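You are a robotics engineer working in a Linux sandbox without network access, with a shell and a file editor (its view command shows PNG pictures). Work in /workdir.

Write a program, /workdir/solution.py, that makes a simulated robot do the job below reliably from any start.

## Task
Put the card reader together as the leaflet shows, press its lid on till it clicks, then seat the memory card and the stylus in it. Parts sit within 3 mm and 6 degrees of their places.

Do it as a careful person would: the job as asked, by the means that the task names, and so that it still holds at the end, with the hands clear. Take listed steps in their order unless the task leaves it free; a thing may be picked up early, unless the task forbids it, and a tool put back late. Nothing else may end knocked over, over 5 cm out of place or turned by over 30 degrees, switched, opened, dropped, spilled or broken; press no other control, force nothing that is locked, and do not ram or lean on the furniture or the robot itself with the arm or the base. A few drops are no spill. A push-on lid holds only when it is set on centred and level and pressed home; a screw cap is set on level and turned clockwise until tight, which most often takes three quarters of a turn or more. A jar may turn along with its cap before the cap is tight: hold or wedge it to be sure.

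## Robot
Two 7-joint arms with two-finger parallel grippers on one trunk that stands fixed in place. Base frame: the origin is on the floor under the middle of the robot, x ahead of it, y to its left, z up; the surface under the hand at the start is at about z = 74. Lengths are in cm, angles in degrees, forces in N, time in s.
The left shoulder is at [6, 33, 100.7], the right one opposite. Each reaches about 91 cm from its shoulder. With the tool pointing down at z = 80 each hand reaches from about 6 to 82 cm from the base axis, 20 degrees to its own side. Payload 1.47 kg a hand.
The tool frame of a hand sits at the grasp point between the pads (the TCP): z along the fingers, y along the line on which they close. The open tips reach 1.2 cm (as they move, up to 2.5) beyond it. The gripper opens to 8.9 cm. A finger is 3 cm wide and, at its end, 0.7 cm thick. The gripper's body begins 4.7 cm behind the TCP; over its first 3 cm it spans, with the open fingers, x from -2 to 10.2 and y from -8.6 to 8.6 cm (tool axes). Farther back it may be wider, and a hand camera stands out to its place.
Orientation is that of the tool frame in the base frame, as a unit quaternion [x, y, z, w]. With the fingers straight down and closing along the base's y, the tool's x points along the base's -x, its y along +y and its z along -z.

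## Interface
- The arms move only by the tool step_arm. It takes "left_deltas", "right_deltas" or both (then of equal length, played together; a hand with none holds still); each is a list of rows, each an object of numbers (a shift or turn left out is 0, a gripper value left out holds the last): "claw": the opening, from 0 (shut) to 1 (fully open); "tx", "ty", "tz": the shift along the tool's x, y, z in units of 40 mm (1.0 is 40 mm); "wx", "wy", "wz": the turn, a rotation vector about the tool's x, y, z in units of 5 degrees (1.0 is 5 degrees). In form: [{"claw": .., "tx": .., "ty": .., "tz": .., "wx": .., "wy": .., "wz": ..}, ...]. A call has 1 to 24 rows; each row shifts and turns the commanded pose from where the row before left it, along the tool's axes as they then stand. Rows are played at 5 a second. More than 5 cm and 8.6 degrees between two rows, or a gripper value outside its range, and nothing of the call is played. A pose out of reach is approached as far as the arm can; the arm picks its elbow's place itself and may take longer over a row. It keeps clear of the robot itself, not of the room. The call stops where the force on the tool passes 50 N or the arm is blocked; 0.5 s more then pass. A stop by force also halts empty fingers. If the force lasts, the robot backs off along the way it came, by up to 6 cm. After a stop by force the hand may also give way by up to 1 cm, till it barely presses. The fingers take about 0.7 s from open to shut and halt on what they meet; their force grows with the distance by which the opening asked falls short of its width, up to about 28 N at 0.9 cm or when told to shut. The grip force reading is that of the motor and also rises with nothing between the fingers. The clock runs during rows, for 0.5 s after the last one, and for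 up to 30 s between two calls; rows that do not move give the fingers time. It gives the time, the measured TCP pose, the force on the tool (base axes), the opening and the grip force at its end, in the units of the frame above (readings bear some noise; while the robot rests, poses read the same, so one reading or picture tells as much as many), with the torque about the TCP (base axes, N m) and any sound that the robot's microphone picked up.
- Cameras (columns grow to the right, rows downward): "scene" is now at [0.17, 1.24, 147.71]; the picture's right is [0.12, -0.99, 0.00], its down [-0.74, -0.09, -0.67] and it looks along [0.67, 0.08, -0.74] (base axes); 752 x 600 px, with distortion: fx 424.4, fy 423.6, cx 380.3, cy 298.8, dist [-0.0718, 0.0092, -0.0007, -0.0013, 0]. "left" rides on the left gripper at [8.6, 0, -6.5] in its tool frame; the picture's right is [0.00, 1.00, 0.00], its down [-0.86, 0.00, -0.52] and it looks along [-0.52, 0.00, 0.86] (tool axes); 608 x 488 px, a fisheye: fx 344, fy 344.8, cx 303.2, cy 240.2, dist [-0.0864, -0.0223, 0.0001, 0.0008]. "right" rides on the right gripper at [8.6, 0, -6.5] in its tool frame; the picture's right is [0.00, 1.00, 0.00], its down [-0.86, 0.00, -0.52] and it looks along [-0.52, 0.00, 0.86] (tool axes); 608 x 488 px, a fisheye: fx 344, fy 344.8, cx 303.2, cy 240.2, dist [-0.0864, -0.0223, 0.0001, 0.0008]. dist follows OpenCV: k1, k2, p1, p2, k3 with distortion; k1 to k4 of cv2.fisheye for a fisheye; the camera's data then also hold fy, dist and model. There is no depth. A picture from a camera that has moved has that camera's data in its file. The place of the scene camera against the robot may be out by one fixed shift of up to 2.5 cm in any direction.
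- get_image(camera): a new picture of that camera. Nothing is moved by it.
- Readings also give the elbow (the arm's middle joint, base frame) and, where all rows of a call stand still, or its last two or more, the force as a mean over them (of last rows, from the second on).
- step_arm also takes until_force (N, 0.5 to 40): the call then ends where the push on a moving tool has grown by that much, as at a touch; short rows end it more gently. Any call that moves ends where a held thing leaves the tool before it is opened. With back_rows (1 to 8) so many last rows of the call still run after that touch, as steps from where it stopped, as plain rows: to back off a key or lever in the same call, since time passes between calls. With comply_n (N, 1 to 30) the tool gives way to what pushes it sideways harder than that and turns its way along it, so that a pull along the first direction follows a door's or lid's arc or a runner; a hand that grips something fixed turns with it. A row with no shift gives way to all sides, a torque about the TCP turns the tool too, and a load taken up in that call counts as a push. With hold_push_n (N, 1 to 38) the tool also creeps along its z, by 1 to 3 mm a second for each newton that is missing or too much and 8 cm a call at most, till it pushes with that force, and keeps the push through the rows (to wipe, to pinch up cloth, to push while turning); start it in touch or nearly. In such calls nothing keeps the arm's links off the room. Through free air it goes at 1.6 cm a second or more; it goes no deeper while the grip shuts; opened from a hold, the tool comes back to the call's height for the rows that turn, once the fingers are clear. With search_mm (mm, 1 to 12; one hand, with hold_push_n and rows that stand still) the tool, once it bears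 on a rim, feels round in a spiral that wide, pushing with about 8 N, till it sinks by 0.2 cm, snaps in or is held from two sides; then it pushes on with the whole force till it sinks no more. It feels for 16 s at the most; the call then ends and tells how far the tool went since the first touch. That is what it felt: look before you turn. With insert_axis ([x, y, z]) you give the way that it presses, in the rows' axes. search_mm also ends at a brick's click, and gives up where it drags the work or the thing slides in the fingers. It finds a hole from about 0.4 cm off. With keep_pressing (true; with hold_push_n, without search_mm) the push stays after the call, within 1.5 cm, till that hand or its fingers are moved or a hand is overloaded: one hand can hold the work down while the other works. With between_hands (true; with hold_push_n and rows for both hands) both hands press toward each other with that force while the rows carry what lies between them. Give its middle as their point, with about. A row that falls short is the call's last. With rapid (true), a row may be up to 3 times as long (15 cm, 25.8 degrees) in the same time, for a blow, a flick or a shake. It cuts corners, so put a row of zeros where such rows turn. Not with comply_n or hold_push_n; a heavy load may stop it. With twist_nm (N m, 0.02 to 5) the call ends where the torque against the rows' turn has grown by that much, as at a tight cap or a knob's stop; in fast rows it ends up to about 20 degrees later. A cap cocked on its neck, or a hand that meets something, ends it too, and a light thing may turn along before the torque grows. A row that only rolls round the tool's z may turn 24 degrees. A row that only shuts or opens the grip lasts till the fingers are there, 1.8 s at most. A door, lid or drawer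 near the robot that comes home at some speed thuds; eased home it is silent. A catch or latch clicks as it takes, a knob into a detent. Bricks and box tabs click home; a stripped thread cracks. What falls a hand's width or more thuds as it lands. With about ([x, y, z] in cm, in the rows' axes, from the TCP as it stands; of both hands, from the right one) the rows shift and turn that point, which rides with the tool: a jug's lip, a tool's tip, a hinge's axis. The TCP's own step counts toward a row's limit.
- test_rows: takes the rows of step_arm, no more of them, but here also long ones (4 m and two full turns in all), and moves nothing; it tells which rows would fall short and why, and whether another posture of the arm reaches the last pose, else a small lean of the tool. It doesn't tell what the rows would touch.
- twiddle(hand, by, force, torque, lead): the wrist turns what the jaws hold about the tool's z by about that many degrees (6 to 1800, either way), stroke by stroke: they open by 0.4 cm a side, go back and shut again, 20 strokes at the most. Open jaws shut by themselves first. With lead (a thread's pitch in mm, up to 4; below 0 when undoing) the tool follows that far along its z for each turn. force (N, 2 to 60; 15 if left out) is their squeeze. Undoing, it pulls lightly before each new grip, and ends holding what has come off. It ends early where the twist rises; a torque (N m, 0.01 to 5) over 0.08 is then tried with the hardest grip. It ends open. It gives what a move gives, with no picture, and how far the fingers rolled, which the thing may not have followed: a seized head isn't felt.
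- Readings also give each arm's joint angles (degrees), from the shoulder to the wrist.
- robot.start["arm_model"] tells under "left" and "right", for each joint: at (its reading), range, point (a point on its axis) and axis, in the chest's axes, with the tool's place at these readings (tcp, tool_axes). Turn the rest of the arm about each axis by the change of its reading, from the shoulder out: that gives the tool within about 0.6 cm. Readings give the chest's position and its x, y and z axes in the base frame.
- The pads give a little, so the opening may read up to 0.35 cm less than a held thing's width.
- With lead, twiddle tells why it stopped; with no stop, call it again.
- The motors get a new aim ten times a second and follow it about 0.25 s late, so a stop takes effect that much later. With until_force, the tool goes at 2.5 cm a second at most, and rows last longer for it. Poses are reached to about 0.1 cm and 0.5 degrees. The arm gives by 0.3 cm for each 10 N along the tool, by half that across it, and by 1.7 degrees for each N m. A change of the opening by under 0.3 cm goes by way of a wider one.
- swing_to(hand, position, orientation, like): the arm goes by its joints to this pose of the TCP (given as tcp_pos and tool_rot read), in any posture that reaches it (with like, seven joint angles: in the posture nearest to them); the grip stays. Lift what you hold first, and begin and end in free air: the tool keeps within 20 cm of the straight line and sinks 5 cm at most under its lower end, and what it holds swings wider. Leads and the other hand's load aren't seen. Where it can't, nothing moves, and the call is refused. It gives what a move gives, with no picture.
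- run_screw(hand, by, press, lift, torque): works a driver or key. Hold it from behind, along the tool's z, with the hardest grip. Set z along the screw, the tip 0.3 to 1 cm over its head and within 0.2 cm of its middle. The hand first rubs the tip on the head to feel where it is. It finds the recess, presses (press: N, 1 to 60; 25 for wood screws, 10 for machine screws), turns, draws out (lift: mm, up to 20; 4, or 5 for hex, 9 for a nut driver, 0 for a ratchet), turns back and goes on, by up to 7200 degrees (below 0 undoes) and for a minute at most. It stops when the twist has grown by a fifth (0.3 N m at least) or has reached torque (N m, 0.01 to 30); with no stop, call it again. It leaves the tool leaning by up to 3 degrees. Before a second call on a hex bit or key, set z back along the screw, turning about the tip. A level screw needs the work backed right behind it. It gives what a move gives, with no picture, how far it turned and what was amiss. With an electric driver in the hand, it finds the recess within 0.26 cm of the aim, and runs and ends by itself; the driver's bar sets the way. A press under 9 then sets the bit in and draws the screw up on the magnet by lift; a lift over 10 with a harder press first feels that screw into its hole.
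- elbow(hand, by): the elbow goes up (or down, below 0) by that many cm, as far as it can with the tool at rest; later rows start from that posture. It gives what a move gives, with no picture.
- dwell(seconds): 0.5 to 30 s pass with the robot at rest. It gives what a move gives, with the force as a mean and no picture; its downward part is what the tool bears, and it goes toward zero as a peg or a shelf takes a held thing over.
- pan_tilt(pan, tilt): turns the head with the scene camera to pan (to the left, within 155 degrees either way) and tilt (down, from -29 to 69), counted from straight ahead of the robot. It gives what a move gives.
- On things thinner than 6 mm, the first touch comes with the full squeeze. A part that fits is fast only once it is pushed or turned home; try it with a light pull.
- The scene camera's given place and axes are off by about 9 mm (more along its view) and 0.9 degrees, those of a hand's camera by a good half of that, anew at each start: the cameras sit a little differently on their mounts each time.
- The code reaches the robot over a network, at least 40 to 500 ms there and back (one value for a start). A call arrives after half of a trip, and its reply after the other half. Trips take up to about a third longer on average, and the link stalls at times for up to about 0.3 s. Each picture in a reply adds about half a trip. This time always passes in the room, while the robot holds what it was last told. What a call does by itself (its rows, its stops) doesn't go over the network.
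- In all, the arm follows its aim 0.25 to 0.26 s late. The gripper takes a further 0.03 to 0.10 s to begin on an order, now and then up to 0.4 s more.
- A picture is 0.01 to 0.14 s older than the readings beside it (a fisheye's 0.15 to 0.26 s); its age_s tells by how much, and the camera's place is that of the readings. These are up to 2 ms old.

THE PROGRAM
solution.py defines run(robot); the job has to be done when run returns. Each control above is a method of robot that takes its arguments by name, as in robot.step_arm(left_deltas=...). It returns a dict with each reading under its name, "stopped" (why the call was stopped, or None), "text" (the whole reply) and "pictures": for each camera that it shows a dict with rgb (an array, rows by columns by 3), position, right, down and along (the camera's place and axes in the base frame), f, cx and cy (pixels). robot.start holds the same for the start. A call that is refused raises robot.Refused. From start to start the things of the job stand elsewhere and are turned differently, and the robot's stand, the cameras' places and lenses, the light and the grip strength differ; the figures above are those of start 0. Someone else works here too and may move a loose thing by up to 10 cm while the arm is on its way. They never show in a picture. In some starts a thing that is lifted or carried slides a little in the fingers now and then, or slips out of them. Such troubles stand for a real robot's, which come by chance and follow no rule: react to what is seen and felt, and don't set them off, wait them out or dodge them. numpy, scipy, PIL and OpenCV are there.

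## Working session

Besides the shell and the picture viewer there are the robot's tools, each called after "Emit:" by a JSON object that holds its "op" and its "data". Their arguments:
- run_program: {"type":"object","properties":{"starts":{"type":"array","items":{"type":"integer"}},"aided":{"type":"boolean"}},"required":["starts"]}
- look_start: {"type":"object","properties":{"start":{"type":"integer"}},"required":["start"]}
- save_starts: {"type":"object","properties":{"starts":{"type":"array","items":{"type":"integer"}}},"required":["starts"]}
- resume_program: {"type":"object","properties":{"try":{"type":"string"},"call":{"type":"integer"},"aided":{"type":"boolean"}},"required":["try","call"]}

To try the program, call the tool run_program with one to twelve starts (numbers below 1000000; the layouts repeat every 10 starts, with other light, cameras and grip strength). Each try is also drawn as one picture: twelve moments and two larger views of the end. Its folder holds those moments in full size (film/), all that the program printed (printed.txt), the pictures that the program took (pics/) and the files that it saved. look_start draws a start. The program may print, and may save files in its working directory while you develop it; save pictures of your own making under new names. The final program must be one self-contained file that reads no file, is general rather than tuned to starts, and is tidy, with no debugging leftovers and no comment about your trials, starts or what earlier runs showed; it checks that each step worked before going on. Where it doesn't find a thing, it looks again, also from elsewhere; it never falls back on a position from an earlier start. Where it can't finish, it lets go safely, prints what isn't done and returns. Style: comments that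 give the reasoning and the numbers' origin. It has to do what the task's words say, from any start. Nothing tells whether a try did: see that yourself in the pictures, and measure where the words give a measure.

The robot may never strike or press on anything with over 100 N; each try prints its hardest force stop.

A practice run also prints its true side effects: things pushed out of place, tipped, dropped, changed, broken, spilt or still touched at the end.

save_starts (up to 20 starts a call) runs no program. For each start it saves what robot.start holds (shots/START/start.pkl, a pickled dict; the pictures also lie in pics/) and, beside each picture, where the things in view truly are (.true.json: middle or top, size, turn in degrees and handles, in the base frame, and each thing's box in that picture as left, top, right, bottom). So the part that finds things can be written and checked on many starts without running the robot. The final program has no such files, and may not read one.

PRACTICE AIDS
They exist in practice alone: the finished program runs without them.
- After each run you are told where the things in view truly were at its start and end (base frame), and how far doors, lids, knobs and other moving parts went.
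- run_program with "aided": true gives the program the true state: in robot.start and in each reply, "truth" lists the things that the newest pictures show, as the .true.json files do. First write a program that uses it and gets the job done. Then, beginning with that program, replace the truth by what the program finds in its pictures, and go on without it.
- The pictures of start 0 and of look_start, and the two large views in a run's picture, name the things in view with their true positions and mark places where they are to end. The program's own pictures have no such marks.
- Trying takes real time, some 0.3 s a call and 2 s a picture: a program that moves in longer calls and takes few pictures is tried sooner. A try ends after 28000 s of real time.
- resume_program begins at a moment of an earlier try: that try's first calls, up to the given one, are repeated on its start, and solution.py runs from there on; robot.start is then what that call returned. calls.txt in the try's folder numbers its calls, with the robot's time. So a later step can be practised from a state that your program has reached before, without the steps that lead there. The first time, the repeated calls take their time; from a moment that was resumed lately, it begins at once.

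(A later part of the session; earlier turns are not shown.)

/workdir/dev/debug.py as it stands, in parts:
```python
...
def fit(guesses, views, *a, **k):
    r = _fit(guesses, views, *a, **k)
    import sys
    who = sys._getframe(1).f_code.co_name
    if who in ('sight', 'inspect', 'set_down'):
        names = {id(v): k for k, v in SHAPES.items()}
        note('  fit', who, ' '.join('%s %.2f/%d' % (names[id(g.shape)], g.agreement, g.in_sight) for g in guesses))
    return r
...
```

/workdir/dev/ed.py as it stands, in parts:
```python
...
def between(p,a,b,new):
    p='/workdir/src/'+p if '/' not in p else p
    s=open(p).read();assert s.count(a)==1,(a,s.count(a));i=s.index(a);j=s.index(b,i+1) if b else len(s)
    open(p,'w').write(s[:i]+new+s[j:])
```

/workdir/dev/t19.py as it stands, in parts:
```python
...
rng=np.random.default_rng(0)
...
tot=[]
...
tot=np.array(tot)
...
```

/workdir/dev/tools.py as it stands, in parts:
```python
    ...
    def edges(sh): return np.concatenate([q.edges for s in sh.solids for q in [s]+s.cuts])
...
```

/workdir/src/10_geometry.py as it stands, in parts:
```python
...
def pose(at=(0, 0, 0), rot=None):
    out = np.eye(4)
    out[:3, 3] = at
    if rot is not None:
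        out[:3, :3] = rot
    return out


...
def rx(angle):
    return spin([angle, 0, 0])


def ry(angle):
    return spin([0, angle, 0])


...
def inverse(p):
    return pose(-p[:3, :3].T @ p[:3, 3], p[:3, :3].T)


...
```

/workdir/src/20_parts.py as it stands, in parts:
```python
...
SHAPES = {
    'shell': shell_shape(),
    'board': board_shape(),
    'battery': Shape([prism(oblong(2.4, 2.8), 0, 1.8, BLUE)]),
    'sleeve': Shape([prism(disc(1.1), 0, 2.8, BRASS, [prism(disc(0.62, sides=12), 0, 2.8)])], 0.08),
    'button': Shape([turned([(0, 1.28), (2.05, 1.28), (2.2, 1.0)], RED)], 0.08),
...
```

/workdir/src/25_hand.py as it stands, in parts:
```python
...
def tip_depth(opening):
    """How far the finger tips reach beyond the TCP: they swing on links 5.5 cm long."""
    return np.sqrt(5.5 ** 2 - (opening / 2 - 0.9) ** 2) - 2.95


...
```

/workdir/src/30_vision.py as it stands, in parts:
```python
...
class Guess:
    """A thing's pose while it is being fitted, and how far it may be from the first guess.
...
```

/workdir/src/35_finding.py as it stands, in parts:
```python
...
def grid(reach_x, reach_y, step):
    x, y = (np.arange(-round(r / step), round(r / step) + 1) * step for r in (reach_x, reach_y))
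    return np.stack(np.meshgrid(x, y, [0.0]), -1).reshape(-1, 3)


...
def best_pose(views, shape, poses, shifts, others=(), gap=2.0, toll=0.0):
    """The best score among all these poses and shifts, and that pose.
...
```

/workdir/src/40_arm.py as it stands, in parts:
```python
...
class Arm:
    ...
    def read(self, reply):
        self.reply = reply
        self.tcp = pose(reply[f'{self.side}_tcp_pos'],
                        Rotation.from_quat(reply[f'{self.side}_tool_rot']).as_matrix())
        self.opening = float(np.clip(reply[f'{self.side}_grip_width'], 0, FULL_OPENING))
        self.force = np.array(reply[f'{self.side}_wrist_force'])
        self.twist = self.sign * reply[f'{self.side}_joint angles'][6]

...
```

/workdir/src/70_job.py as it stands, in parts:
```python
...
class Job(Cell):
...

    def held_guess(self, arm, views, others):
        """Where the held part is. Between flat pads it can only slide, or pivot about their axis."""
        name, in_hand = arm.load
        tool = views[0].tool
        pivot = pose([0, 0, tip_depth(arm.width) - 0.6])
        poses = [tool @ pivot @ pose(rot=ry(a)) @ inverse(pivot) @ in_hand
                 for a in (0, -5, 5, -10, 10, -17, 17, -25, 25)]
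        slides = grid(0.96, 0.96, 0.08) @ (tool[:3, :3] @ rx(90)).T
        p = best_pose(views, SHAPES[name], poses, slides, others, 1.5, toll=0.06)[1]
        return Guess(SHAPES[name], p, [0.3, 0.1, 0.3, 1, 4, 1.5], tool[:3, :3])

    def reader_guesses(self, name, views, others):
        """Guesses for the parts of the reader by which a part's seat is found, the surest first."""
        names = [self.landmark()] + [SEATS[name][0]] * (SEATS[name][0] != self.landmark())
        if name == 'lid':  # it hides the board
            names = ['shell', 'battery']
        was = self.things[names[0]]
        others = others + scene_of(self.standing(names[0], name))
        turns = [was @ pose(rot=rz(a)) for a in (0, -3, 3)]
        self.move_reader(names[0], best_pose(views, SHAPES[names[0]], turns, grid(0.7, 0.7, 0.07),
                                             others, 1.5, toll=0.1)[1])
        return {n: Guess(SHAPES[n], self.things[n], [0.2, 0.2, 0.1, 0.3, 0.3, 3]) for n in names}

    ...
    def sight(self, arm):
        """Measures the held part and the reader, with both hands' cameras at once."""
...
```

```bash
cd /workdir; cat src/35_finding.py; cat dev/debug.py; cat dev/build.sh
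```

```text
# ---------------------------------------------------------------------------
# Finding things: blobs of the right colour say where, edges say how it lies.
# ---------------------------------------------------------------------------
FLAT = [3, 3, 0.01, 0.01, 0.01, 20]  # slack of a thing that rests on the table
ROUND = ('sleeve', 'button', 'pipe')
REVERSIBLE = ('sleeve', 'pipe')  # both ends are alike
HOLDERS = ('stand', 'rack', 'cradle', 'card holder')

# Hue (degrees), saturation and brightness against the table, with a margin round
# what the parts show in light and shade.
LOOKS = {
    'battery': ((195, 240), (0.28, 1), (0.3, 9)),
    'board': ((95, 145), (0.17, 1), (0.3, 1.3)),
    'pipe': ((136, 165), (0.2, 1), (0.4, 9)),
    'button': ((-15, 9), (0.42, 1), (0.4, 9)),
    'sleeve': ((29, 60), (0.25, 1), (0.3, 9)),
    'card': ((31, 60), (0.3, 1), (0.4, 9)),
    'stylus': ((-60, 300), (0, 0.45), (0, 0.42)),
    'lid': ((-60, 300), (0, 0.16), (1.27, 9)),
    'shell': ((-60, 300), (0, 0.2), (0.3, 0.8)),
    **dict.fromkeys(HOLDERS, ((9, 28), (0.3, 1), (0.25, 9))),
}

# The ways a thing can come to rest on the table, the likeliest first.
RESTS = {name: [np.eye(3)] for name in SHAPES}
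RESTS.update({name: [np.eye(3), ry(90)] for name in ROUND})
RESTS['button'] += [rx(180)]
RESTS['battery'] += [rx(90), ry(90)]
RESTS['card'] = [rx(-90), rx(90)]
RESTS['stylus'] = [rx(90), rx(180), rx(-90)]
# Turns that leave a part the same, as far as the leaflet shows.
SYMMETRIES = {name: [np.eye(4)] for name in SHAPES}
SYMMETRIES.update({name: [pose(rot=rz(a)) for a in range(0, 360, 15)] for name in ROUND})
SYMMETRIES['battery'] = [np.eye(4), pose(rot=rz(180))]
# Ways to stand that need something to lean on.
PROPPED = {'card': [np.eye(3)], 'stylus': [np.eye(3)] + [rx(90) @ rz(a) for a in (45, 90, 135)]}


def resting(name, rot, xy):
    """The pose in which a thing, so turned, rests on the table with its middle at xy."""
    shape = SHAPES[name]
    centre = rot @ shape.centre
    return pose([xy[0] - centre[0], xy[1] - centre[1], TABLE - (shape.corners @ rot[2]).min()], rot)


def centre_of(name, p):
    return apply(p, SHAPES[name].centre)


def end_over_end(name, p):
    return p @ pose(2 * SHAPES[name].centre, rx(180))


def laid_flat(name, p):
    """The pose at rest on the table that is within the error of measurement of p, or None."""
    rot, centre = p[:3, :3], centre_of(name, p)
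    if name in ROUND and abs(rot[2, 2]) < 0.5:  # on its side, any side is as good as another
        rot = rot @ rz(heading(-rot[2]))
    for rest, turn in itertools.product(RESTS[name], SYMMETRIES[name]):
        top = rot @ turn[:3, :3] @ rest[2]
        flat = resting(name, least_turn(top, UP) @ rot, centre)
        tolerance = max(6, 18 / SHAPES[name].radius)  # for small things, 3 mm at their ends
        if angle_between(top, UP) < tolerance and centre[2] - centre_of(name, flat)[2] < 0.3:
            return flat
    return None


def scene_of(things, without=()):
    return [(SHAPES[name], p) for name, p in things.items() if name not in without]


def within_work_area(points):
    """Ahead of the robot, and not much beyond the reach of its hands."""
    x, y = points[..., 0], points[..., 1]
    return (x > 25) & (np.abs(y) < 58) & (np.hypot(x, y) < 95)


def grid(reach_x, reach_y, step):
    x, y = (np.arange(-round(r / step), round(r / step) + 1) * step for r in (reach_x, reach_y))
    return np.stack(np.meshgrid(x, y, [0.0]), -1).reshape(-1, 3)


def shift_scores(view, shape, p, shifts, others=(), gap=2.0):
    """For each shift of a pose, the share of the shape's edges that the picture bears out."""
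    outline = Outline(view, shape, p, others, most=110)
    if len(outline.points) < 10:
        return np.zeros(len(shifts))
    uv = view.project(apply(p, outline.points) + shifts[:, None])
    step = (view.sample(uv + gap * outline.across, view.tones)
            - view.sample(uv - gap * outline.across, view.tones))
    share = outline.response(step) / (0.1 + 0.5 * outline.expected)
    return (np.clip(share, -0.3, 1) * view.inside(uv)).mean(1)


def best_pose(views, shape, poses, shifts, others=(), gap=2.0, toll=0.0):
    """The best score among all these poses and shifts, and that pose.

    toll is taken off the score for each cm from the first pose, which wins a near tie so.
    """
    best = (-np.inf, None)
    for p in poses:
        scores = np.mean([shift_scores(v, shape, p, shifts, others, gap) for v in views], 0)
        swing = norm(apply(p, shape.corners) - apply(poses[0], shape.corners), 1).max()
        scores -= toll * (norm(shifts, 1) + swing)
        if scores.max() > best[0]:
            best = (scores.max(), shifted(p, shifts[scores.argmax()]))
    return best


def blobs(view, name, things):
    """Patches of a thing's colour that no known thing explains: place and area (cm2) of each."""
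    hue, saturation, value = cv2.split(cv2.cvtColor(cv2.blur(view.image, (2, 2)), cv2.COLOR_RGB2HSV))
    if name == 'shell':  # grey on grey: it is only darker than the table right beside it
        around = cv2.medianBlur(np.clip(100 * value, 1, 255).astype(np.uint8), 121)
        value = 100 * value / around
    mask = np.ones(hue.shape, bool)
    for channel, (low, high) in zip(((hue + 60) % 360 - 60, saturation, value), LOOKS[name]):
        mask &= (channel >= low) & (channel <= high)
    uv = np.argwhere(mask)[:, ::-1].astype(float)
    uv = uv[view.inside(uv, 8)]
    uv = uv[within_work_area(view.on_level(uv, TABLE + 1))]
    which = look_through(view, scene_of(things, [name]) + view.hand, view.rays(uv))[2]
    known = [n for n in things if n != name]
    # What lies in the shell or stands in a holder may be seen against either.
    see_through = [-1] + [i for i, n in enumerate(known)
                          if name not in HOLDERS + ('shell',) and n in HOLDERS + ('shell',)]
    u, v = uv[np.isin(which, see_through)].astype(int).T
    mask = np.zeros(hue.shape, np.uint8)
    mask[v, u] = 1
    mask = cv2.morphologyEx(mask, cv2.MORPH_CLOSE, np.ones((9, 9) if name == 'shell' else (3, 3)))
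    mask = cv2.morphologyEx(mask, cv2.MORPH_OPEN, np.ones((5, 5) if name == 'stylus' else (3, 3)))
    _, _, stats, middles = cv2.connectedComponentsWithStats(mask)
    found = []
    for area, uv in zip(stats[1:, cv2.CC_STAT_AREA], middles[1:]):
        at = view.on_level(uv, TABLE + 1)
        found.append((uv, area * (norm(at - view.camera[:3, 3]) / view.focal[0]) ** 2))
    return found


def sharpest(views, point, things, name, count=3):
    """The views that see a point from nearest, with nothing but low things in the way."""
    def distance(view):
        to = point - view.camera[:3, 3]
        around = unit(to + grid(1, 1, 1) * min(SHAPES[name].radius, 3))
        tall = [(SHAPES[n], p) for n, p in things.items() if n in ('leaflet', 'stand') and n != name]
        hidden = look_through(view, tall + view.hand, around)[0] < norm(to) - 1
        hidden |= ~view.inside(view.project(view.camera[:3, 3] + around), 10)
        return norm(to) * (1 + 2 * hidden.mean()) if hidden.mean() < 0.7 else np.inf

    ranked = sorted((distance(v), i) for i, v in enumerate(views))
    return [views[i] for d, i in ranked[:count] if d < 1.8 * ranked[0][0]]


def measure(name, p, views, things, reaches=(5, 3, 2, 1.5)):
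    """Fits a thing freely; if it turns out to rest on the table, again as resting on it."""
    shape, others = SHAPES[name], scene_of(things, [name])
    guess = Guess(shape, p, [1, 1, 0.5, 8, 8, 10] if len(views) > 1 else [1, 1, 0.1, 2, 2, 10])
    fit([guess], views, reaches, others)
    if laid_flat(name, guess.pose) is not None:
        flat = Guess(shape, laid_flat(name, guess.pose), FLAT)
        fit([flat], views, reaches[1:], others)
        if flat.agreement > 0.85 * guess.agreement or flat.centre[2] > guess.centre[2] + 0.1:
            guess = flat
    guess.pose = right_way_round(name, guess.pose, views, others)
    return guess


def right_way_round(name, p, views, others):
    """Of two poses with the same outline, the one that the marks on the part bear out."""
    if name in REVERSIBLE:
        return p if p[2, 2] >= 0 else end_over_end(name, p)
    test = {'button': with_bore_at_foot, 'card': with_label_in_front, 'stylus': with_screws_behind}
    return test[name](p, views, others) if name in test else p


def in_plain_sight(view, points, others):
    """Which of these points nothing hides from a view, apart from the thing that they are on."""
    to = points - view.camera[:3, 3]
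    clear = look_through(view, others + view.hand, unit(to))[0] > norm(to, 1)
    return clear & view.inside(view.project(points))


def with_screws_behind(p, views, others):
    """The stylus's pose, turned round if the two screws in its head show on the other face."""
    x, z = np.meshgrid(np.linspace(-1, 1, 41), np.linspace(5.75, 6.75, 21))
    screws = np.hypot(np.abs(x) - 0.7, z - 6.45) < 0.24
    vote = 0.0
    for view, side in itertools.product(views, (1, -1)):
        face = apply(p, np.stack([x, np.full_like(x, side), z], -1))
        to = view.camera[:3, 3] - face[10, 20]
        facing = side * unit(to) @ p[:3, 1]
        if facing > 0.6 and norm(to) < 27 and in_plain_sight(view, face[::5, ::5].reshape(-1, 3), others).all():
            light = np.log(view.sample(view.project(face)).mean(-1) + 0.05)
            light -= np.median(light, 0)  # takes out the seam, which runs up the face
            marks = (cv2.GaussianBlur(light, (0, 0), 1) - cv2.GaussianBlur(light, (0, 0), 4)) ** 2
            # Screws stand out against the rest of the face by a factor of 3 to 9, grain by under 2.
            ratio = np.sqrt(marks[screws].mean() / (np.median(marks) + 1e-4))
            vote += side * facing * np.log(ratio / 2.1)
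    return p if vote > -0.3 else p @ pose(rot=rz(180))


def with_bore_at_foot(p, views, others):
    """The button's pose, reversed if its seam, 5.5 mm from the bored end, shows at the other."""
    def seam(q):
        strength = []
        for view in views:
            eye = apply(inverse(q), view.camera[:3, 3])
            around = np.radians(heading(eye) + np.linspace(-45, 45, 19))
            z, around = np.meshgrid(np.linspace(0.3, 0.8, 21), around, indexing='ij')
            points = apply(q, np.stack([0.64 * np.cos(around), 0.64 * np.sin(around), z], -1))
            to = points[10] - view.camera[:3, 3]
            uv = view.project(points)
            seen = (look_through(view, others + view.hand, unit(to))[0] > norm(to, 1) + 0.3)
            seen &= view.inside(uv[10])
            if seen.mean() > 0.5:
                light = view.sample(uv)[:, seen, 0]
                # A line 1 mm darker or lighter than both its sides, within 1.5 mm of its place.
                ridge = 2 * light[4:-4] - light[:-8] - light[8:]
                strength.append(np.abs(ridge / light[4:-4]).mean(1).max() / norm(eye))
        return sum(strength)

    # Standing on its bore is how it comes, so only a plain seam overturns that.
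    other = end_over_end('button', p)
    return other if seam(other) > seam(p) * (1.6 if p[2, 2] > 0.7 else 1.1) else p


def with_label_in_front(p, views, others):
    """The card's pose, turned round if its label shows on the other face."""
    label = apply(p, grid(0.8, 0.4, 0.2) @ rx(90).T + [0, 0, 2.5])
    vote = 0.0
    for view in views:
        uv, seen = view.project(label), in_plain_sight(view, label, others)
        facing = unit(label.mean(0) - view.camera[:3, 3]) @ p[:3, 1]
        if abs(facing) > 0.2 and seen.mean() > 0.5:
            # The share of yellow is about 0.7 on the bare card and 0.1 on the label.
            vote += facing * (0.4 - np.median(view.sample(uv[seen][None], view.tones)[..., 2]))
    return p if vote >= 0 else p @ pose(rot=rz(180))


def identify(name, view, uv, views, things):
    """The best fit of a thing to a blob, over all the ways in which it may lie there."""
    shape, others = SHAPES[name], scene_of(things, [name])
    eye = view.camera[:3, 3]
    views = sharpest(views, view.on_level(uv, TABLE + 1), things, name)
    leeway = 0.25 + 0.35 * shape.radius
    starts = []
    # The stylus lying on its back has the outline of one lying on its front.
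    for rest in RESTS[name][:2 if name == 'stylus' else None] + PROPPED.get(name, []):
        # Turn in steps that move the thing's ends by half a centimetre.
        yaws = np.arange(0, 360, min(30, np.degrees(0.5 / shape.radius)))
        if name in HOLDERS or name == 'battery' or name in ROUND:
            yaws = yaws[yaws < (1 if name in ROUND and abs(rest[2, 2]) > 0.5 else 180)]
        # The stylus's blob is its head.
        mark = [0, 0, 5.7] if name == 'stylus' else shape.centre
        poses = [resting(name, rz(yaw) @ rest, [0, 0]) for yaw in yaws]
        poses = [shifted(p, view.on_level(uv, apply(p, mark)[2]) - apply(p, mark)) for p in poses]
        starts.append(best_pose([view], shape, poses, grid(leeway, leeway, 0.22), others))
    fits = []
    for score, p in starts:
        if score < 0.75 * max(s for s, _ in starts) or not views:
            continue
        if name not in HOLDERS:
            # It may lie on something: try it higher up along the line of sight, and tipped.
            ray = eye - centre_of(name, p)
            p = best_pose(views, shape, [p], np.arange(0, 4, 0.15)[:, None] * ray / ray[2], others)[1]
            tips = [np.r_[0, 0, 0, np.radians(t)] for t in grid(1, 1, 1) * 11]
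            nearby = np.vstack([grid(0.4, 0.4, 0.2) + [0, 0, z] for z in (-0.25, 0, 0.25, 0.5)])
            p = best_pose(views, shape, [nudged(p, t, centre_of(name, p)) for t in tips],
                          nearby, others)[1]
        fits.append(measure(name, p, views, things))
    return max(fits, key=lambda g: g.agreement, default=None)


# Area in cm2 of each thing's blob as the hands see it from above and aslant.
AREAS = {'battery': 8, 'board': 14, 'pipe': 2.3, 'button': 3, 'sleeve': 2.6, 'card': 3, 'stylus': 7,
         'lid': 55, 'shell': 45, 'stand': 30, 'rack': 28, 'card holder': 10, 'cradle': 15}


def find(name, views, things):
    """Looks for a thing all over these views. Returns its best fit, or None."""
    if name == 'card' and 'card holder' in things:  # the likeliest place first
        p = with_label_in_front(raised(things['card holder'], 0.4), views, scene_of(things, [name]))
        near = sharpest(views, centre_of(name, p), things, name)
        guess = measure(name, p, near, things) if near else None
        if guess and guess.agreement > 0.52:
            return guess
    leads = []
    for view in views:
        for uv, area in blobs(view, name, things):
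            odd = abs(np.log(area / AREAS[name]))
            if odd < 1.5:
                distance = norm(view.on_level(uv, TABLE + 1) - view.camera[:3, 3])
                leads.append((odd + distance / 20, view, uv))
    fits, tried = [], []
    for _, view, uv in sorted(leads, key=lambda lead: lead[0]):
        at = view.on_level(uv, TABLE + 1)
        if len(tried) < 6 and sum(norm(at - other) < 3 for other in tried) < 2:
            tried.append(at)
            guess = identify(name, view, uv, views, things)
            if guess is not None and guess.agreement > 0.4:
                fits.append(guess)
                if guess.agreement > (0.7 if name in ROUND else 0.52):
                    break
    return max(fits, key=lambda g: g.agreement, default=None)


def find_leaflet(view):
    """The leaflet's pose from the scene picture; it stands behind the parts, facing the robot."""
    poses = [pose([80, 0, TABLE], rz(yaw)) for yaw in range(-146, -30, 4)]
    score, p = best_pose([view], SHAPES['leaflet'], poses, grid(30, 45, 1.5), gap=5)
    return p if score > 0.3 else None


def refine_leaflet(p, views):
    """The scene camera's place may be 2.5 cm out; the hands' pictures tell better."""
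    shape = SHAPES['leaflet']
    turns = [p @ pose(rot=rz(a)) for a in (0, -2, 2, -4, 4, -6, 6)]
    guess = Guess(shape, best_pose(views, shape, turns, grid(5, 5, 0.4), gap=4, toll=0.005)[1], FLAT)
    fit([guess], views, (10, 6, 3))
    return guess.pose


# ======================= development only =======================
import pickle, traceback, time
np.set_printoptions(precision=2, suppress=True, linewidth=170)
LOG, JOB, _print = [], [], print
OUT = open('notes.txt', 'w')
def note(*a):
    s = ' '.join(str(x) for x in a); LOG.append(('note', s)); OUT.write('[%d] %s\n' % (JOB[0].robot.n if JOB else 0, s)); OUT.flush()
def print(*a):
    _print(*a); note('!!', *a)
def pstr(p): return '%s y%.1f t%.1f' % (p[:3, 3], heading(p[:3, 0]), angle_between(p[:3, 2], UP))
def dstr(a, b):
    d = inverse(a) @ b
    return 'mm%s deg%s' % (np.round(10 * d[:3, 3], 1), np.round(turn_vector(d[:3, :3]), 1))
class Tap:
    def __init__(s, robot): s.r = robot; s.start = robot.start; s.Refused = robot.Refused; s.n = 0; s.truth = {}
    def __getattr__(s, k):
        f = getattr(s.r, k)
        def call(**kw):
            r = f(**kw); s.n += 1
            for t in r.get('truth') or []: s.truth[t['name']] = t
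            LOG.append(('call', s.n, k, {a: (b if not a.endswith('deltas') else len(b)) for a, b in kw.items()}, {a: b for a, b in r.items() if a != 'pictures'}))
            odd = [l for l in r['text'].split('\n') if not l.startswith(('time_s', 'left', 'right', 'chest', 'head pan', 'stopped', 'age_s')) and l.strip()]
            if odd and k != 'get_image': note('   TEXT', odd)
            opt = {a: b for a, b in kw.items() if a in ('until_force', 'hold_push_n', 'search_mm')}
            if r.get('stopped') or 'hold_push_n' in opt:
                side = 'left' if 'left_deltas' in kw else 'right'
                note('   stop', opt, np.array(r[side + '_tcp_pos']), 'F', r[side + '_wrist_force'], 'w', r[side + '_grip_width'], (r.get('stopped') or '').split(';')[0].replace('the force on the tool changed by as much as was asked', 'touch'))
            return r
        return call
_look = Arm.look
def look(s):
    v = _look(s); v.n = s.robot.n; v.side = s.side
    pic = dict(rgb=cv2.imencode('.png', v.rgb)[1], given=v.given, tool=v.tool, error=v.mount.error, focal=v.focal, middle=v.middle, dist=v.dist, n=v.n, side=v.side,
               hand=[(float(np.abs(s.corners[:, 1]).max()), p) for s, p in v.hand[::2]])
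    LOG.append(('view', pic, {k: p.copy() for k, p in JOB[0].things.items()}, s.load, list(JOB[0].seated), set(JOB[0].lost)))
    return v
Arm.look = look
def dump(): pickle.dump(LOG, open('log.pkl', 'wb'))
def watch(cls, name, before=None, after=None):
    f = getattr(cls, name)
    def g(s, *a, **k):
        if before: before(s, *a, **k)
        t = time.process_time(); r = f(s, *a, **k); s.dt = time.process_time() - t
        if after: after(s, r, *a, **k)
        return r
    setattr(cls, name, g)
def _things(s):
    for n, p in s.things.items(): note('   ', n, pstr(p), 'LOST' * (n in s.lost))
    note('   lost', s.lost, 'cpu %.0f' % s.dt)
watch(Job, 'survey', None, lambda s, r: (_things(s), note('mounts', *[np.r_[a.mount.error[:3, 3], turn_vector(a.mount.error[:3, :3])] for a in s.arms])))
watch(Job, 'advance', lambda s, n: note('== advance', n, 'lost', s.lost, 't %.0f' % s.arms[0].reply['time_s']))
watch(Job, 'search', lambda s, n: note('search', n), lambda s, r, n: note('  found', pstr(s.things[n]), 'cpu %.0f' % s.dt))
watch(Job, 'plan', None, lambda s, r, n, direct=True: note('plan', n, None if r is None else (r.arm.side, 'w%.2f' % r.width, 'cost %.1f' % r.cost, 'final' * r.final, 'tilt %.0f->%.0f' % (angle_between((r.start @ r.grasp)[:3, 2], -UP), angle_between((r.goal @ r.grasp)[:3, 2], -UP)), 'goal ' + pstr(r.goal)), 'cpu %.0f' % s.dt))
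watch(Job, 'pick', None, lambda s, r, n, m: note('picked', n, pstr(s.things[n]), 'w %.2f' % m.arm.opening, 'vs plan', dstr(inverse(m.grasp), m.arm.load[1])))
def _pre_sight(s, arm): s.was = (arm.load[1].copy(), s.things['shell'].copy())
watch(Job, 'sight', _pre_sight, lambda s, r, arm: note(' sight held', dstr(s.was[0], arm.load[1]), 'reader', dstr(s.was[1], s.things['shell']), 'home', (r @ s.target(arm))[:3, 3]))
watch(Job, 'insert', None, lambda s, r, arm, g: note(' inserted at', arm.tcp[:3, 3]))
watch(Job, 'set_down', None, lambda s, r, arm, g: note('set down; goal', pstr(g), 'lost', s.lost))
watch(Job, 'inspect', None, lambda s, r, n, arm: note('inspect', n, r, np.array(s.misfit(n)), 'lost', s.lost, 'seated', s.seated))
watch(Job, 'press_lid', None, lambda s, r, arm: note('pressed lid', r))
watch(Job, 'watch', None, lambda s, r, h, tool, pt: note(' watcher', s.other(h).aim[:3, 3] - pt, 'tool y', tool[:3, 1], 'twist %.0f %.0f' % (h.twist, s.other(h).twist)))
watch(Job, 'unload', lambda s, arm: note('unload'))
_fit = fit
def fit(guesses, views, *a, **k):
    r = _fit(guesses, views, *a, **k)
    import sys
    who = sys._getframe(1).f_code.co_name
    if who in ('sight', 'inspect', 'set_down'):
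        names = {id(v): k for k, v in SHAPES.items()}
        note('  fit', who, ' '.join('%s %.2f/%d' % (names[id(g.shape)], g.agreement, g.in_sight) for g in guesses))
    return r
_init = Job.__init__
def _new(s, robot): JOB.append(s); _init(s, robot)
Job.__init__ = _new
_run = run
def run(robot):
    t = time.time()
    try: (globals().get('experiment') or _run)(Tap(robot))
    except Exception: print(traceback.format_exc())
    finally: _print('calls', JOB[0].robot.n, 'real %.0f' % (time.time() - t), 'cpu %.0f' % time.process_time()); dump()
#!/bin/bash
cd /workdir; cat src/*.py "$@" > solution.py; python -c "import solution" && rm -rf __pycache__
```

```bash
cd /workdir; cat dev/t19.py; echo ------; cat dev/t20.py; echo ------; cat dev/logs.py; echo -----; cat dev/tools.py; echo ----; cat dev/z.py; echo ----; cat dev/ed.py; ls -la /tmp/held.pkl
```

```text
from logs import *
import os
def cases():
    if os.path.exists('/tmp/held.pkl'): return pickle.load(open('/tmp/held.pkl','rb'))
    out=[]
    for run in sys.argv[2:]:
        V,C=load(run)
        for n in sorted(V):
            e=dict.__getitem__(V,n)
            if isinstance(e,View) or not e[3] or n+1 not in V or n>330: continue
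            a,b=V[n],V[n+1]
            if b.side==a.side or e[3][0]=='lid' and 'lid' in str([k for k in out if k[0]==run][-1:]): continue
            t=a.truth.get(e[3][0])
            for v in (a,b): v.hand=[(float(np.abs(s.corners[:,1]).max()),p) for s,p in v.hand[::2]];v.tones=v.image=None
            out.append((run,n,e[3],a,b,t))
    pickle.dump(out,open('/tmp/held.pkl','wb'));return out
def ready(v):
    v=copy.copy(v);h=[]
    for y,p in v.hand: o=round(2*(y-1.42),2);h+=[(finger_shape(o),p),(knuckle_shape(o),p)]
    v.hand=h;H,W=v.rgb.shape[:2];v.show(v.rgb/np.maximum(np.median(v.rgb[H//12:H*5//8:3,W//6:W*5//6:3],axis=(0,1)),20));return v
rng=np.random.default_rng(0)
class A: pass
tot=[]
for run,n,(name,ih),a,b,t in cases():
    a,b=ready(a),ready(b);res=[];t0=time.time()
    for k in range(int(sys.argv[1])):
        w={'board':.78,'battery':2.8,'sleeve':1.1,'button':1.28,'pipe':.98,'lid':5.6,'card':.21,'stylus':2.05}[name]
        job=Job.__new__(Job);arm=A();arm.width=w;job.arms=[arm];job.things={k_:p.copy() for k_,p in a.things.items()};job.seated=list(a.seated);job.lost=set()
        piv=pose([0,0,tip_depth(w)-.6]);ang=rng.uniform(0,2*np.pi);r=rng.uniform(.2,.6)
        d=np.eye(4) if k==0 else piv@pose([r*np.cos(ang),0,r*np.sin(ang)],ry(rng.normal()*6*(name!='lid')))@inverse(piv)
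        arm.load=(name,d@ih);arm.tcp=a.tool
        bb=copy.copy(b);bb.hand=b.hand+a.hand;bb.mount=Mount(b.mount.error,.15,.2);job.both_views=lambda arm:[a,bb]
        try: job.sight(arm)
        except Trouble as e: res.append('   trouble   ');tot.append((k,9,9));continue
        e=inverse(a.tool@ih)@a.tool@arm.load[1];ft=10*(a.tool@ih)[:3,:3]@e[:3,3]@a.tool[:3,:3];tl=turn_vector(e[:3,:3])
        if k==0: ref=ft
        res.append('%5.1f %4.1f %4.1f %4.1f°|'%(*ft,norm(tl[:2])));tot.append((k,norm((ft-ref*(k>0))[:2]),norm(tl[:2])))
    print(run[-1],n,name.ljust(7),*res,'%.1fs'%((time.time()-t0)/len(res)),flush=True)
tot=np.array(tot)
for m in (tot[:,0]==0,tot[:,0]>0):
    if m.any(): print('foot mm pct50/80/95',np.percentile(tot[m,1],[50,80,95]),'tilt',np.percentile(tot[m,2],[50,80,95]))
------
import sys;sys.argv+=[]
src=open('/workdir/dev/t19.py').read();exec(src[:src.index('tot=[]')])
want=[tuple(x.split(':')) for x in sys.argv[1].split(',')];ims=[]
for run,n,(name,ih),a,b,t in cases():
    if (run[-1],str(n)) not in want: continue
    a,b=ready(a),ready(b)
    w={'board':.78,'battery':2.8,'sleeve':1.1,'button':1.28,'pipe':.98,'lid':5.6,'card':.21,'stylus':2.05}[name]
    job=Job.__new__(Job);arm=A();arm.width=w;job.arms=[arm];job.things={k_:p.copy() for k_,p in a.things.items()};job.seated=list(a.seated);job.lost=set()
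    arm.load=(name,ih);arm.tcp=a.tool;b.hand=b.hand+a.hand;b.mount=Mount(b.mount.error,.15,.2);job.both_views=lambda arm:[a,b]
    try: job.sight(arm)
    except Trouble as e: print(e)
    p=a.tool@arm.load[1];c=centre_of(name,a.tool@ih)
    for v in (a,b):
        ims.append(label(overlay(v,[],c,2.4,n=450,g=.7),n));ims.append(overlay(v,[(SHAPES[name],p)],c,2.4,n=450,g=.7,others=scene_of(job.standing())))
sheet(ims,4,'/tmp/a.png')
------
from tools import *
def load(run):
    L=pickle.load(open(f'/workdir/runs/{run}/log.pkl','rb'));V={};C={};last=None
    class Lazy(dict):
        def __getitem__(s,n):
            e=dict.__getitem__(s,n)
            if isinstance(e,View): return e
            d=e[1];g=d['given']
            v=View(dict(rgb=cv2.imdecode(d['rgb'],1),right=g[:3,0],down=g[:3,1],along=g[:3,2],position=g[:3,3],f=d['focal'][0],fy=d['focal'][1],cx=d['middle'][0],cy=d['middle'][1],dist=d['dist'],model='fisheye'),Mount(d['error']))
            v.tool=d['tool'];v.side=d['side'];v.n=d['n'];v.things=e[2];v.load=e[3];v.hand=[]
            if len(e)>4: v.seated,v.lost=e[4],e[5]
            for y,p in d['hand']:
                o=round(2*(y-1.42),2);v.hand+=[(finger_shape(o),p),(knuckle_shape(o),p)]
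            v.truth={NAMES.get(t['name'],t['name']):t for t in C[n][4].get('truth') or []}
            s[n]=v;return v
    V=Lazy()
    for e in L:
        if e[0]=='view': dict.__setitem__(V,e[1]['n'],e)
        elif e[0]=='call': C[e[1]]=e
    return V,C
def raw(v): return np.ascontiguousarray(v.rgb[::-1,::-1,::-1])
def tcp_of(c,side): r=c[4];return pose(r[side+'_tcp_pos'],Rotation.from_quat(r[side+'_tool_rot']).as_matrix())
def dstr(a, b):
    d = inverse(a) @ b
    return 'mm%s deg%s' % (np.round(10 * d[:3, 3], 1), np.round(turn_vector(d[:3, :3]), 1))
def label(im,t): cv2.putText(im,str(t),(4,16),0,.55,(0,0,255),2);return im
-----
import sys,glob,pickle,json,time
sys.path.insert(0,'/workdir/dev')
for f in sorted(glob.glob('/workdir/src/*.py')): exec(compile(open(f).read(),f,'exec'))
from vis import pic,sheet,gam
np.set_printoptions(precision=3,suppress=True,linewidth=160)
def overlay(view,items,t,half,n=520,g=.8,others=(),asp=.75,color=True):
    """zoom on t with the outlines of (shape,pose) items"""
    c=view.project(np.array(t,float)); d=norm(np.array(t)-view.camera[:3,3]); hp=half/d*view.focal[0]
    s=n/2/hp; M=np.array([[-s,0,n/2+s*c[0]],[0,-s,n*asp/2+s*c[1]]])
    if not view.fisheye: M=np.array([[s,0,n/2-s*c[0]],[0,s,n*asp/2-s*c[1]]])
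    im=gam(cv2.warpAffine(np.ascontiguousarray(view.rgb[...,::-1]),M,(n,int(n*asp)),flags=cv2.INTER_CUBIC),g).copy()
    for k,(sh,p) in enumerate(items):
        o=Outline(view,sh,p,others=list(others)+[x for j,x in enumerate(items) if j!=k],most=5000)
        off,w=o.match(p,2)
        for uv,a,b in zip(view.project(apply(p,o.points)),off,w):
            q=M@np.r_[uv,1]
            cv2.circle(im,(int(q[0]*16),int(q[1]*16)),14,(0,255,255) if (b>.3 and abs(a)<.7) else (255,0,255),-1,cv2.LINE_AA,4)
    return im
def ortho(view,p,z,w,h,s=80,g=.8,c=(0,0),grid=1.):
    u,v=np.meshgrid((np.arange(int(w*s))+.5)/s-w/2+c[0],c[1]+h/2-(np.arange(int(h*s))+.5)/s)
    m=view.project(apply(p,np.stack([u,v,0*u+z],-1))).astype(np.float32)
    im=gam(cv2.remap(view.rgb,m[...,0],m[...,1],cv2.INTER_CUBIC)[...,::-1],g).copy()
    for x in np.arange(-20,20,grid):
        for y in np.arange(-20,20,grid):
            cv2.drawMarker(im,(int((x-c[0]+w/2)*s),int((h/2-y+c[1])*s)),(0,255,255) if abs(x)+abs(y)>1e-6 else (0,0,255),cv2.MARKER_CROSS,5)
    return im
def merr(m): return np.r_[m.error[:3,3],turn_vector(m.error[:3,:3])]
def pstr(p): return '%s yaw %.2f tilt %.2f'%(p[:3,3],heading(p[:3,0]),angle_between(p[:3,2],UP))
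def refine(build,P,free,items,reach=2,iters=4,prior=.1):
    """items: list of (views,pose). Fits the dims in dict P (keys free), poses fixed."""
    P=dict(P);P0=dict(P)
    def edges(sh): return np.concatenate([q.edges for s in sh.solids for q in [s]+s.cuts])
    for it in range(iters):
        sh=build(**P);E0=edges(sh)
        dE=[(edges(build(**{**P,k:P[k]+1e-3}))-E0)/1e-3 for k in free]
        H=np.eye(len(free))/prior**2;b=np.array([P0[k]-P[k] for k in free])/prior**2
        for views,p in items:
            for v in views:
                o=Outline(v,sh,p,most=5000);off,w=o.match(p,reach);w=w/(1+(off/(.35*reach))**2)
                e=sh.edge[o.index];s=sh.share[o.index][:,None];uv=v.project(apply(p,o.points))
                J=np.stack([((v.project(apply(p,o.points+1e-3*(d[e,0]*(1-s)+d[e,1]*s)))-uv)*o.across).sum(1)/1e-3 for d in dE],1)
                H+=J.T@(J*w[:,None]);b+=J.T@(w*off)
        for k,x in zip(free,np.linalg.solve(H,b)): P[k]=float(P[k]+x)
    return P
def show(P): print(', '.join('%s=%.3f'%kv for kv in P.items()))
def pair(v): return v
FLAT=[3,3,.001,.01,.01,20]; FREE=[3,3,3,20,20,20]
def nominal(s,c):
    d=pickle.load(open(f'/workdir/shots/{s}/start.pkl','rb'))
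    v=View(d['pictures'][c],Mount()); T=pose(d[c+'_tcp_pos'],Rotation.from_quat(d[c+'_tool_rot']).as_matrix())
    return pose((inverse(T)@v.given)[:3,3],ry(-31.05)@rz(90))
def _box(x0,x1,y0,y1,z0,z1): return prism(rect(x0,x1,min(y0,y1),max(y0,y1)),z0,z1,(.1,.1,.1))
def fing0(w):
    t=2.46-5.5+np.sqrt(5.5**2-(w/2-.9)**2);h=w/2;out=[]
    for s in(-1,1):
        out+=[_box(-1.52,1.52,s*(h+.16),s*(h+.74),t-3.55,t),prism(oblong(3.72,2.96,.2),0,.14,(.1,.1,.1),place=pose([0,s*(h+(.02 if s>0 else .16)),t-1.82],np.array([[0,1,0],[0,0,1],[1,0,0.]]))),_box(-.75,.75,s*(h+.74),s*(h+1.42),t-3.5,t-.96)]
    return Shape(out)
def calib0(pics,ws,N):
    m=Mount();V=[View(p,m) for p in pics]
    # dark silhouette search for a first shift
    G=[Guess(fing0(w),v.given@inverse(N),[.001]*3+[.001]*3) for v,w in zip(V,ws)]
    for reach in (40,30,20,12,8,4,2,2):
        m0=m.error.copy()
        for v,g in zip(V,G): fit([g],[v],(reach,),mounts=[m])
    print('calib',merr(m),[round(g.agreement,2) for g in G]);return m
NAMES={'reader shell':'shell','circuit board':'board','battery pack':'battery','brass sleeve':'sleeve','red button':'button','light pipe':'pipe','memory card':'card','reader stylus tool':'stylus','reader lid':'lid','leaflet':'leaflet'}
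def truth_of(L):
    T={}
    for r in L.values():
        for t in r.get('truth') or []: T[NAMES.get(t['name'],t['name'])]=t
    return T
def survey_views(s,run='005'):
    M=pickle.load(open('/workdir/dev/mounts005.pkl','rb'))
    L=pickle.load(open(f'/workdir/runs/{run}_start{s}/log.pkl','rb'));V=[]
    for c in('left','right'):
        m=Mount();m.error=M[s,c];N=inverse(nominal(s,c))
        for i in range(4):
            v=View(pic(L[c+str(i)]),m);T=v.given@N;v.hand=[(finger_shape(8.88),T),(knuckle_shape(8.88),T)];V.append(v)
    return V,View(pic(L['scene']),Mount()),truth_of(L)
----
# zooms: run, picture numbers; centred on the held part (or named thing); overlay of the state known at the next picture
from logs import *
run=sys.argv[1];V,C=load(run);ims=[];half=float(sys.argv[3]) if len(sys.argv)>3 else 4;name=sys.argv[4] if len(sys.argv)>4 else None
keys=sorted(V)
for n in map(int,sys.argv[2].split(',')):
    v=V[n];h=v if v.load else (V[n-1] if n-1 in V and V[n-1].load else None)
    if name: c=centre_of(name,v.things[name]);items=[(SHAPES[name],v.things[name])]
    else: p=h.tool@h.load[1];c=centre_of(h.load[0],p);items=[(SHAPES[h.load[0]],p)]
    ims.append(label(overlay(v,items if len(sys.argv)<6 else [],c,half,n=420,g=.7),n))
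sheet(ims,4,'/tmp/a.png')
----
def edit(p,*pairs):
    p='/workdir/src/'+p if '/' not in p else p
    s=open(p).read()
    for a,b in pairs:
        assert s.count(a)==1,(p,a,s.count(a))
        s=s.replace(a,b)
    open(p,'w').write(s)
def between(p,a,b,new):
    p='/workdir/src/'+p if '/' not in p else p
    s=open(p).read();assert s.count(a)==1,(a,s.count(a));i=s.index(a);j=s.index(b,i+1) if b else len(s)
    open(p,'w').write(s[:i]+new+s[j:])
-rw-r--r-- 1 agent agent 51918553 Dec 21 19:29 /tmp/held.pkl
```

```bash
cd /workdir/dev; python - <<'E'
from ed import *
between('70_job.py','    def held_guess(','    def reader_guesses(','''    def held_guess(self, arm, views, others):
        """Where the held part is. Between flat pads it can only slide, or pivot about their axis.

        Mostly it does neither, and little of it is in sight. So a slide, and still more a
        pivot, is believed only where it accounts for plainly more edges.
        """
        name, in_hand = arm.load
        shape, tool = SHAPES[name], views[0].tool
        pivot = pose([0, 0, tip_depth(arm.width) - 0.6])
        ranked = []
        for angles, reach, slack, handicap in (([0], 0.16, 0.7, 1.0), ([0], 0.96, 0.7, 1.1),
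                                               ([0, -5, 5, -10, 10, -17, 17, -25, 25], 0.96, 4, 1.2)):
            poses = [tool @ pivot @ pose(rot=ry(a)) @ inverse(pivot) @ in_hand for a in angles]
            slides = grid(reach, reach, 0.08) @ (tool[:3, :3] @ rx(90)).T
            p = best_pose(views, shape, poses, slides, others, 1.5, toll=0.06)[1]
            guess = Guess(shape, p, [0.2, 0.1, 0.2, 0.7, slack, 1], tool[:3, :3])
            fit([guess], views, (3, 1.5), others)
            # A point that is missed counts against a pose half as much as a found one for it.
            ranked.append((guess.in_sight * (1.5 * guess.agreement - 0.5 * handicap) / handicap, guess))
        return max(ranked, key=lambda entry: entry[0])[1]

''')
s=open('t19.py').read()
s=s.replace("rng.normal()*6*(name!='lid')","(rng.choice([-1,1])*rng.uniform(5,15))*(name!='lid')*(k==2)")
s=s.replace("for m in (tot[:,0]==0,tot[:,0]>0):","for m in (tot[:,0]==0,tot[:,0]==1,tot[:,0]==2):")
open('t19.py','w').write(s)
E
cd /workdir; OMP_NUM_THREADS=1 python dev/t19.py 3
```

```text
0 88 board     0.1  0.1  0.4  0.1°|   0.1  0.1  0.4  0.1°|   0.1  0.1  0.4  0.2°| 1.5s
0 113 battery   1.2 -0.1  0.3  0.1°|   1.7 -0.4 -0.0  0.2°|   0.4  0.0 -0.3  2.4°| 1.4s
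0 139 sleeve    1.0 -0.1  0.5  0.2°|   1.1 -0.1  0.4  0.2°|   0.9 -0.1  0.3  0.9°| 1.5s
0 162 button    0.8 -0.0  0.4  0.2°|   0.9 -0.0  0.4  0.2°|   0.7 -0.0  0.2  2.1°| 1.7s
0 186 pipe      0.8 -0.1  0.4  0.0°|   0.8 -0.1  0.4  0.0°|   1.7 -0.2  0.2  8.9°| 1.5s
0 215 pipe     -0.2  0.2  0.3  0.2°|  -0.2  0.2  0.2  0.1°|   0.2 -0.0  0.6  5.6°| 1.6s
0 247 button   -0.2 -0.3  0.9  0.2°|  -0.4 -0.3  1.1  0.2°|  -0.8 -0.3  0.8  5.8°| 1.8s
0 271 lid      -1.4  0.4  0.1  0.3°|  -1.4  0.3  0.1  0.3°|  -1.4  0.4  0.1  0.4°| 2.3s
1 102 board    -0.3  0.1 -0.1  0.2°|  -0.5  0.1  0.0  0.2°|  -0.3  0.1 -0.2  0.3°| 1.8s
1 125 battery  -1.8  0.1  0.9  0.0°|  -1.0  0.0 -0.1  0.0°|  -2.0  0.1  0.7  2.3°| 1.4s
1 148 sleeve   -0.6  0.6 -0.7  0.3°|  -0.8  0.5 -0.9  1.3°|  -0.8  0.5 -0.6  0.6°| 1.6s
1 171 button    0.2  0.2  0.6  0.1°|  -0.1  0.3  0.9  0.1°|   0.1  0.3  0.3  2.2°| 1.4s
1 194 pipe      0.2  0.4  0.3  0.0°|   0.0  0.4  0.4  0.1°|   0.5  0.3  0.6  2.9°| 1.3s
1 220 lid      -0.7  0.1 -0.2  0.2°|  -0.7  0.1 -0.2  0.2°|  -0.7  0.1 -0.2  0.2°| 1.8s
2 87 board    -0.8  0.3 -0.5  0.3°|  -0.8  0.3 -0.5  0.3°|  -0.8  0.3 -0.5  0.2°| 1.7s
2 123 battery   0.2  0.7 -0.3  0.3°|   0.2  0.7 -0.3  0.3°|  -1.2  0.3 -0.6  2.6°| 1.3s
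3 49 board     0.8  0.6 -1.0  0.1°|   0.9  0.6 -1.0  0.1°|   0.8  0.6 -1.0  0.1°| 1.8s
3 71 battery  -2.6  0.6  1.4  0.1°|  -2.6  0.6  1.5  0.1°|  -3.9  0.6  1.8  9.3°| 1.6s
3 96 sleeve   -0.6  0.9 -0.8  0.3°|  -0.6  0.9 -0.8  0.3°|  -0.9  0.9 -1.2  2.3°| 1.4s
3 120 button   -0.3  0.7  0.1  0.2°|  -0.3  0.7  0.1  0.2°|   1.6  0.9 -0.6 12.5°| 1.3s
3 143 pipe     -1.7  0.2  0.4  0.4°|  -1.6  0.2  0.3  0.4°|  -1.6  0.1  0.6  2.4°| 1.3s
3 165 lid      -1.3  0.6  0.6  0.1°|  -1.3  0.6  0.6  0.2°|  -1.3  0.6  0.6  0.2°| 1.6s
8 70 board    -0.9  0.0 -0.7  0.1°|  -1.0 -0.0 -0.6  0.1°|  -1.0 -0.0 -0.7  0.2°| 1.6s
8 94 battery  -0.1 -0.1 -0.7  0.1°|  -0.0 -0.1 -0.7  0.1°|  -0.1 -0.1 -0.8  0.2°| 1.1s
8 117 sleeve   -0.8  0.2 -0.7  0.2°|  -0.6  0.2 -0.9  0.2°|  -1.0  0.2 -0.7  0.7°| 1.4s
8 142 button   -0.0 -0.1 -0.3  0.1°|  -0.1 -0.0 -0.2  0.1°|  -0.1 -0.0 -0.4  1.0°| 1.3s
8 149 button    0.3  0.0 -0.3  0.2°|  -1.0  0.1  1.2  0.0°|  -1.1  0.1  1.7  1.7°| 1.3s
8 208 pipe      1.1 -0.2  0.0  0.2°|  -5.2  0.1 -3.2  0.1°|   0.7 -0.2 -0.2  2.2°| 1.2s
8 243 lid       1.2  0.2  0.2  0.2°|   1.2  0.2  0.2  0.2°|   1.2  0.2  0.2  0.2°| 1.8s
foot mm pct50/80/95 [0.844 1.196 1.747] tilt [0.161 0.244 0.319]
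foot mm pct50/80/95 [0.062 0.223 1.075] tilt [0.153 0.241 0.379]
foot mm pct50/80/95 [0.148 0.707 1.393] tilt [1.67  2.747 9.126]
```

```bash
cd /workdir; OMP_NUM_THREADS=1 python dev/t20.py 3:71,1:125; grep -n -A12 'advance battery' runs/010_start3/notes.txt | cut -c1-200 | head -30
```

```text
34:[57] == advance battery lost set() t 142
35-[57] plan battery ('left', 'w2.80', 'cost 4.1', 'final', 'tilt 0->0', 'goal [47.8  -7.89 74.26] y-179.8 t0.0') cpu 4
36-[66] picked battery [60.09 14.11 74.  ] y89.5 t0.0 w 2.82 vs plan mm[-0.   0.  -0.6] deg[0. 0. 0.]
37-[69]  watcher [ 13.15 -13.17  14.02] tool y [ 0. -1.  0.] twist 21 -26
38-[72]   fit sight battery 0.61/176 board 0.63/466 shell 0.42/556
39-[72]  sight held mm[ 1.2  0.6 -1. ] deg[-0.1  8.  -0. ] reader mm[-0.8 -1.1  0.3] deg[ 0.  -0.1 -2. ] home [48.27 -8.15 78.17]
40-[72]  watcher [ 13.15 -13.17  14.02] tool y [-0.03 -1.    0.  ] twist 21 -26
41-[74]    stop {'until_force': 3.0} [48.31 -8.26 79.14] F [-0.1, 0.2, 1.3] w 2.82 stopped in row 3 (left hand): touch
42-[76]    stop {'until_force': 3.0} [48.19 -7.99 78.25] F [0.0, 0.5, -0.1] w 2.82 stopped in row 13 (left hand): touch
43-[76]  inserted at [48.19 -7.99 78.25]
44-[81]   fit inspect battery 0.83/167 board 0.69/798 shell 0.55/661
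45-[81] inspect battery True [ 0.11 -0.01  2.07  0.95] lost set() seated ['shell', 'board']
46-[81] == advance sleeve lost set() t 195
```

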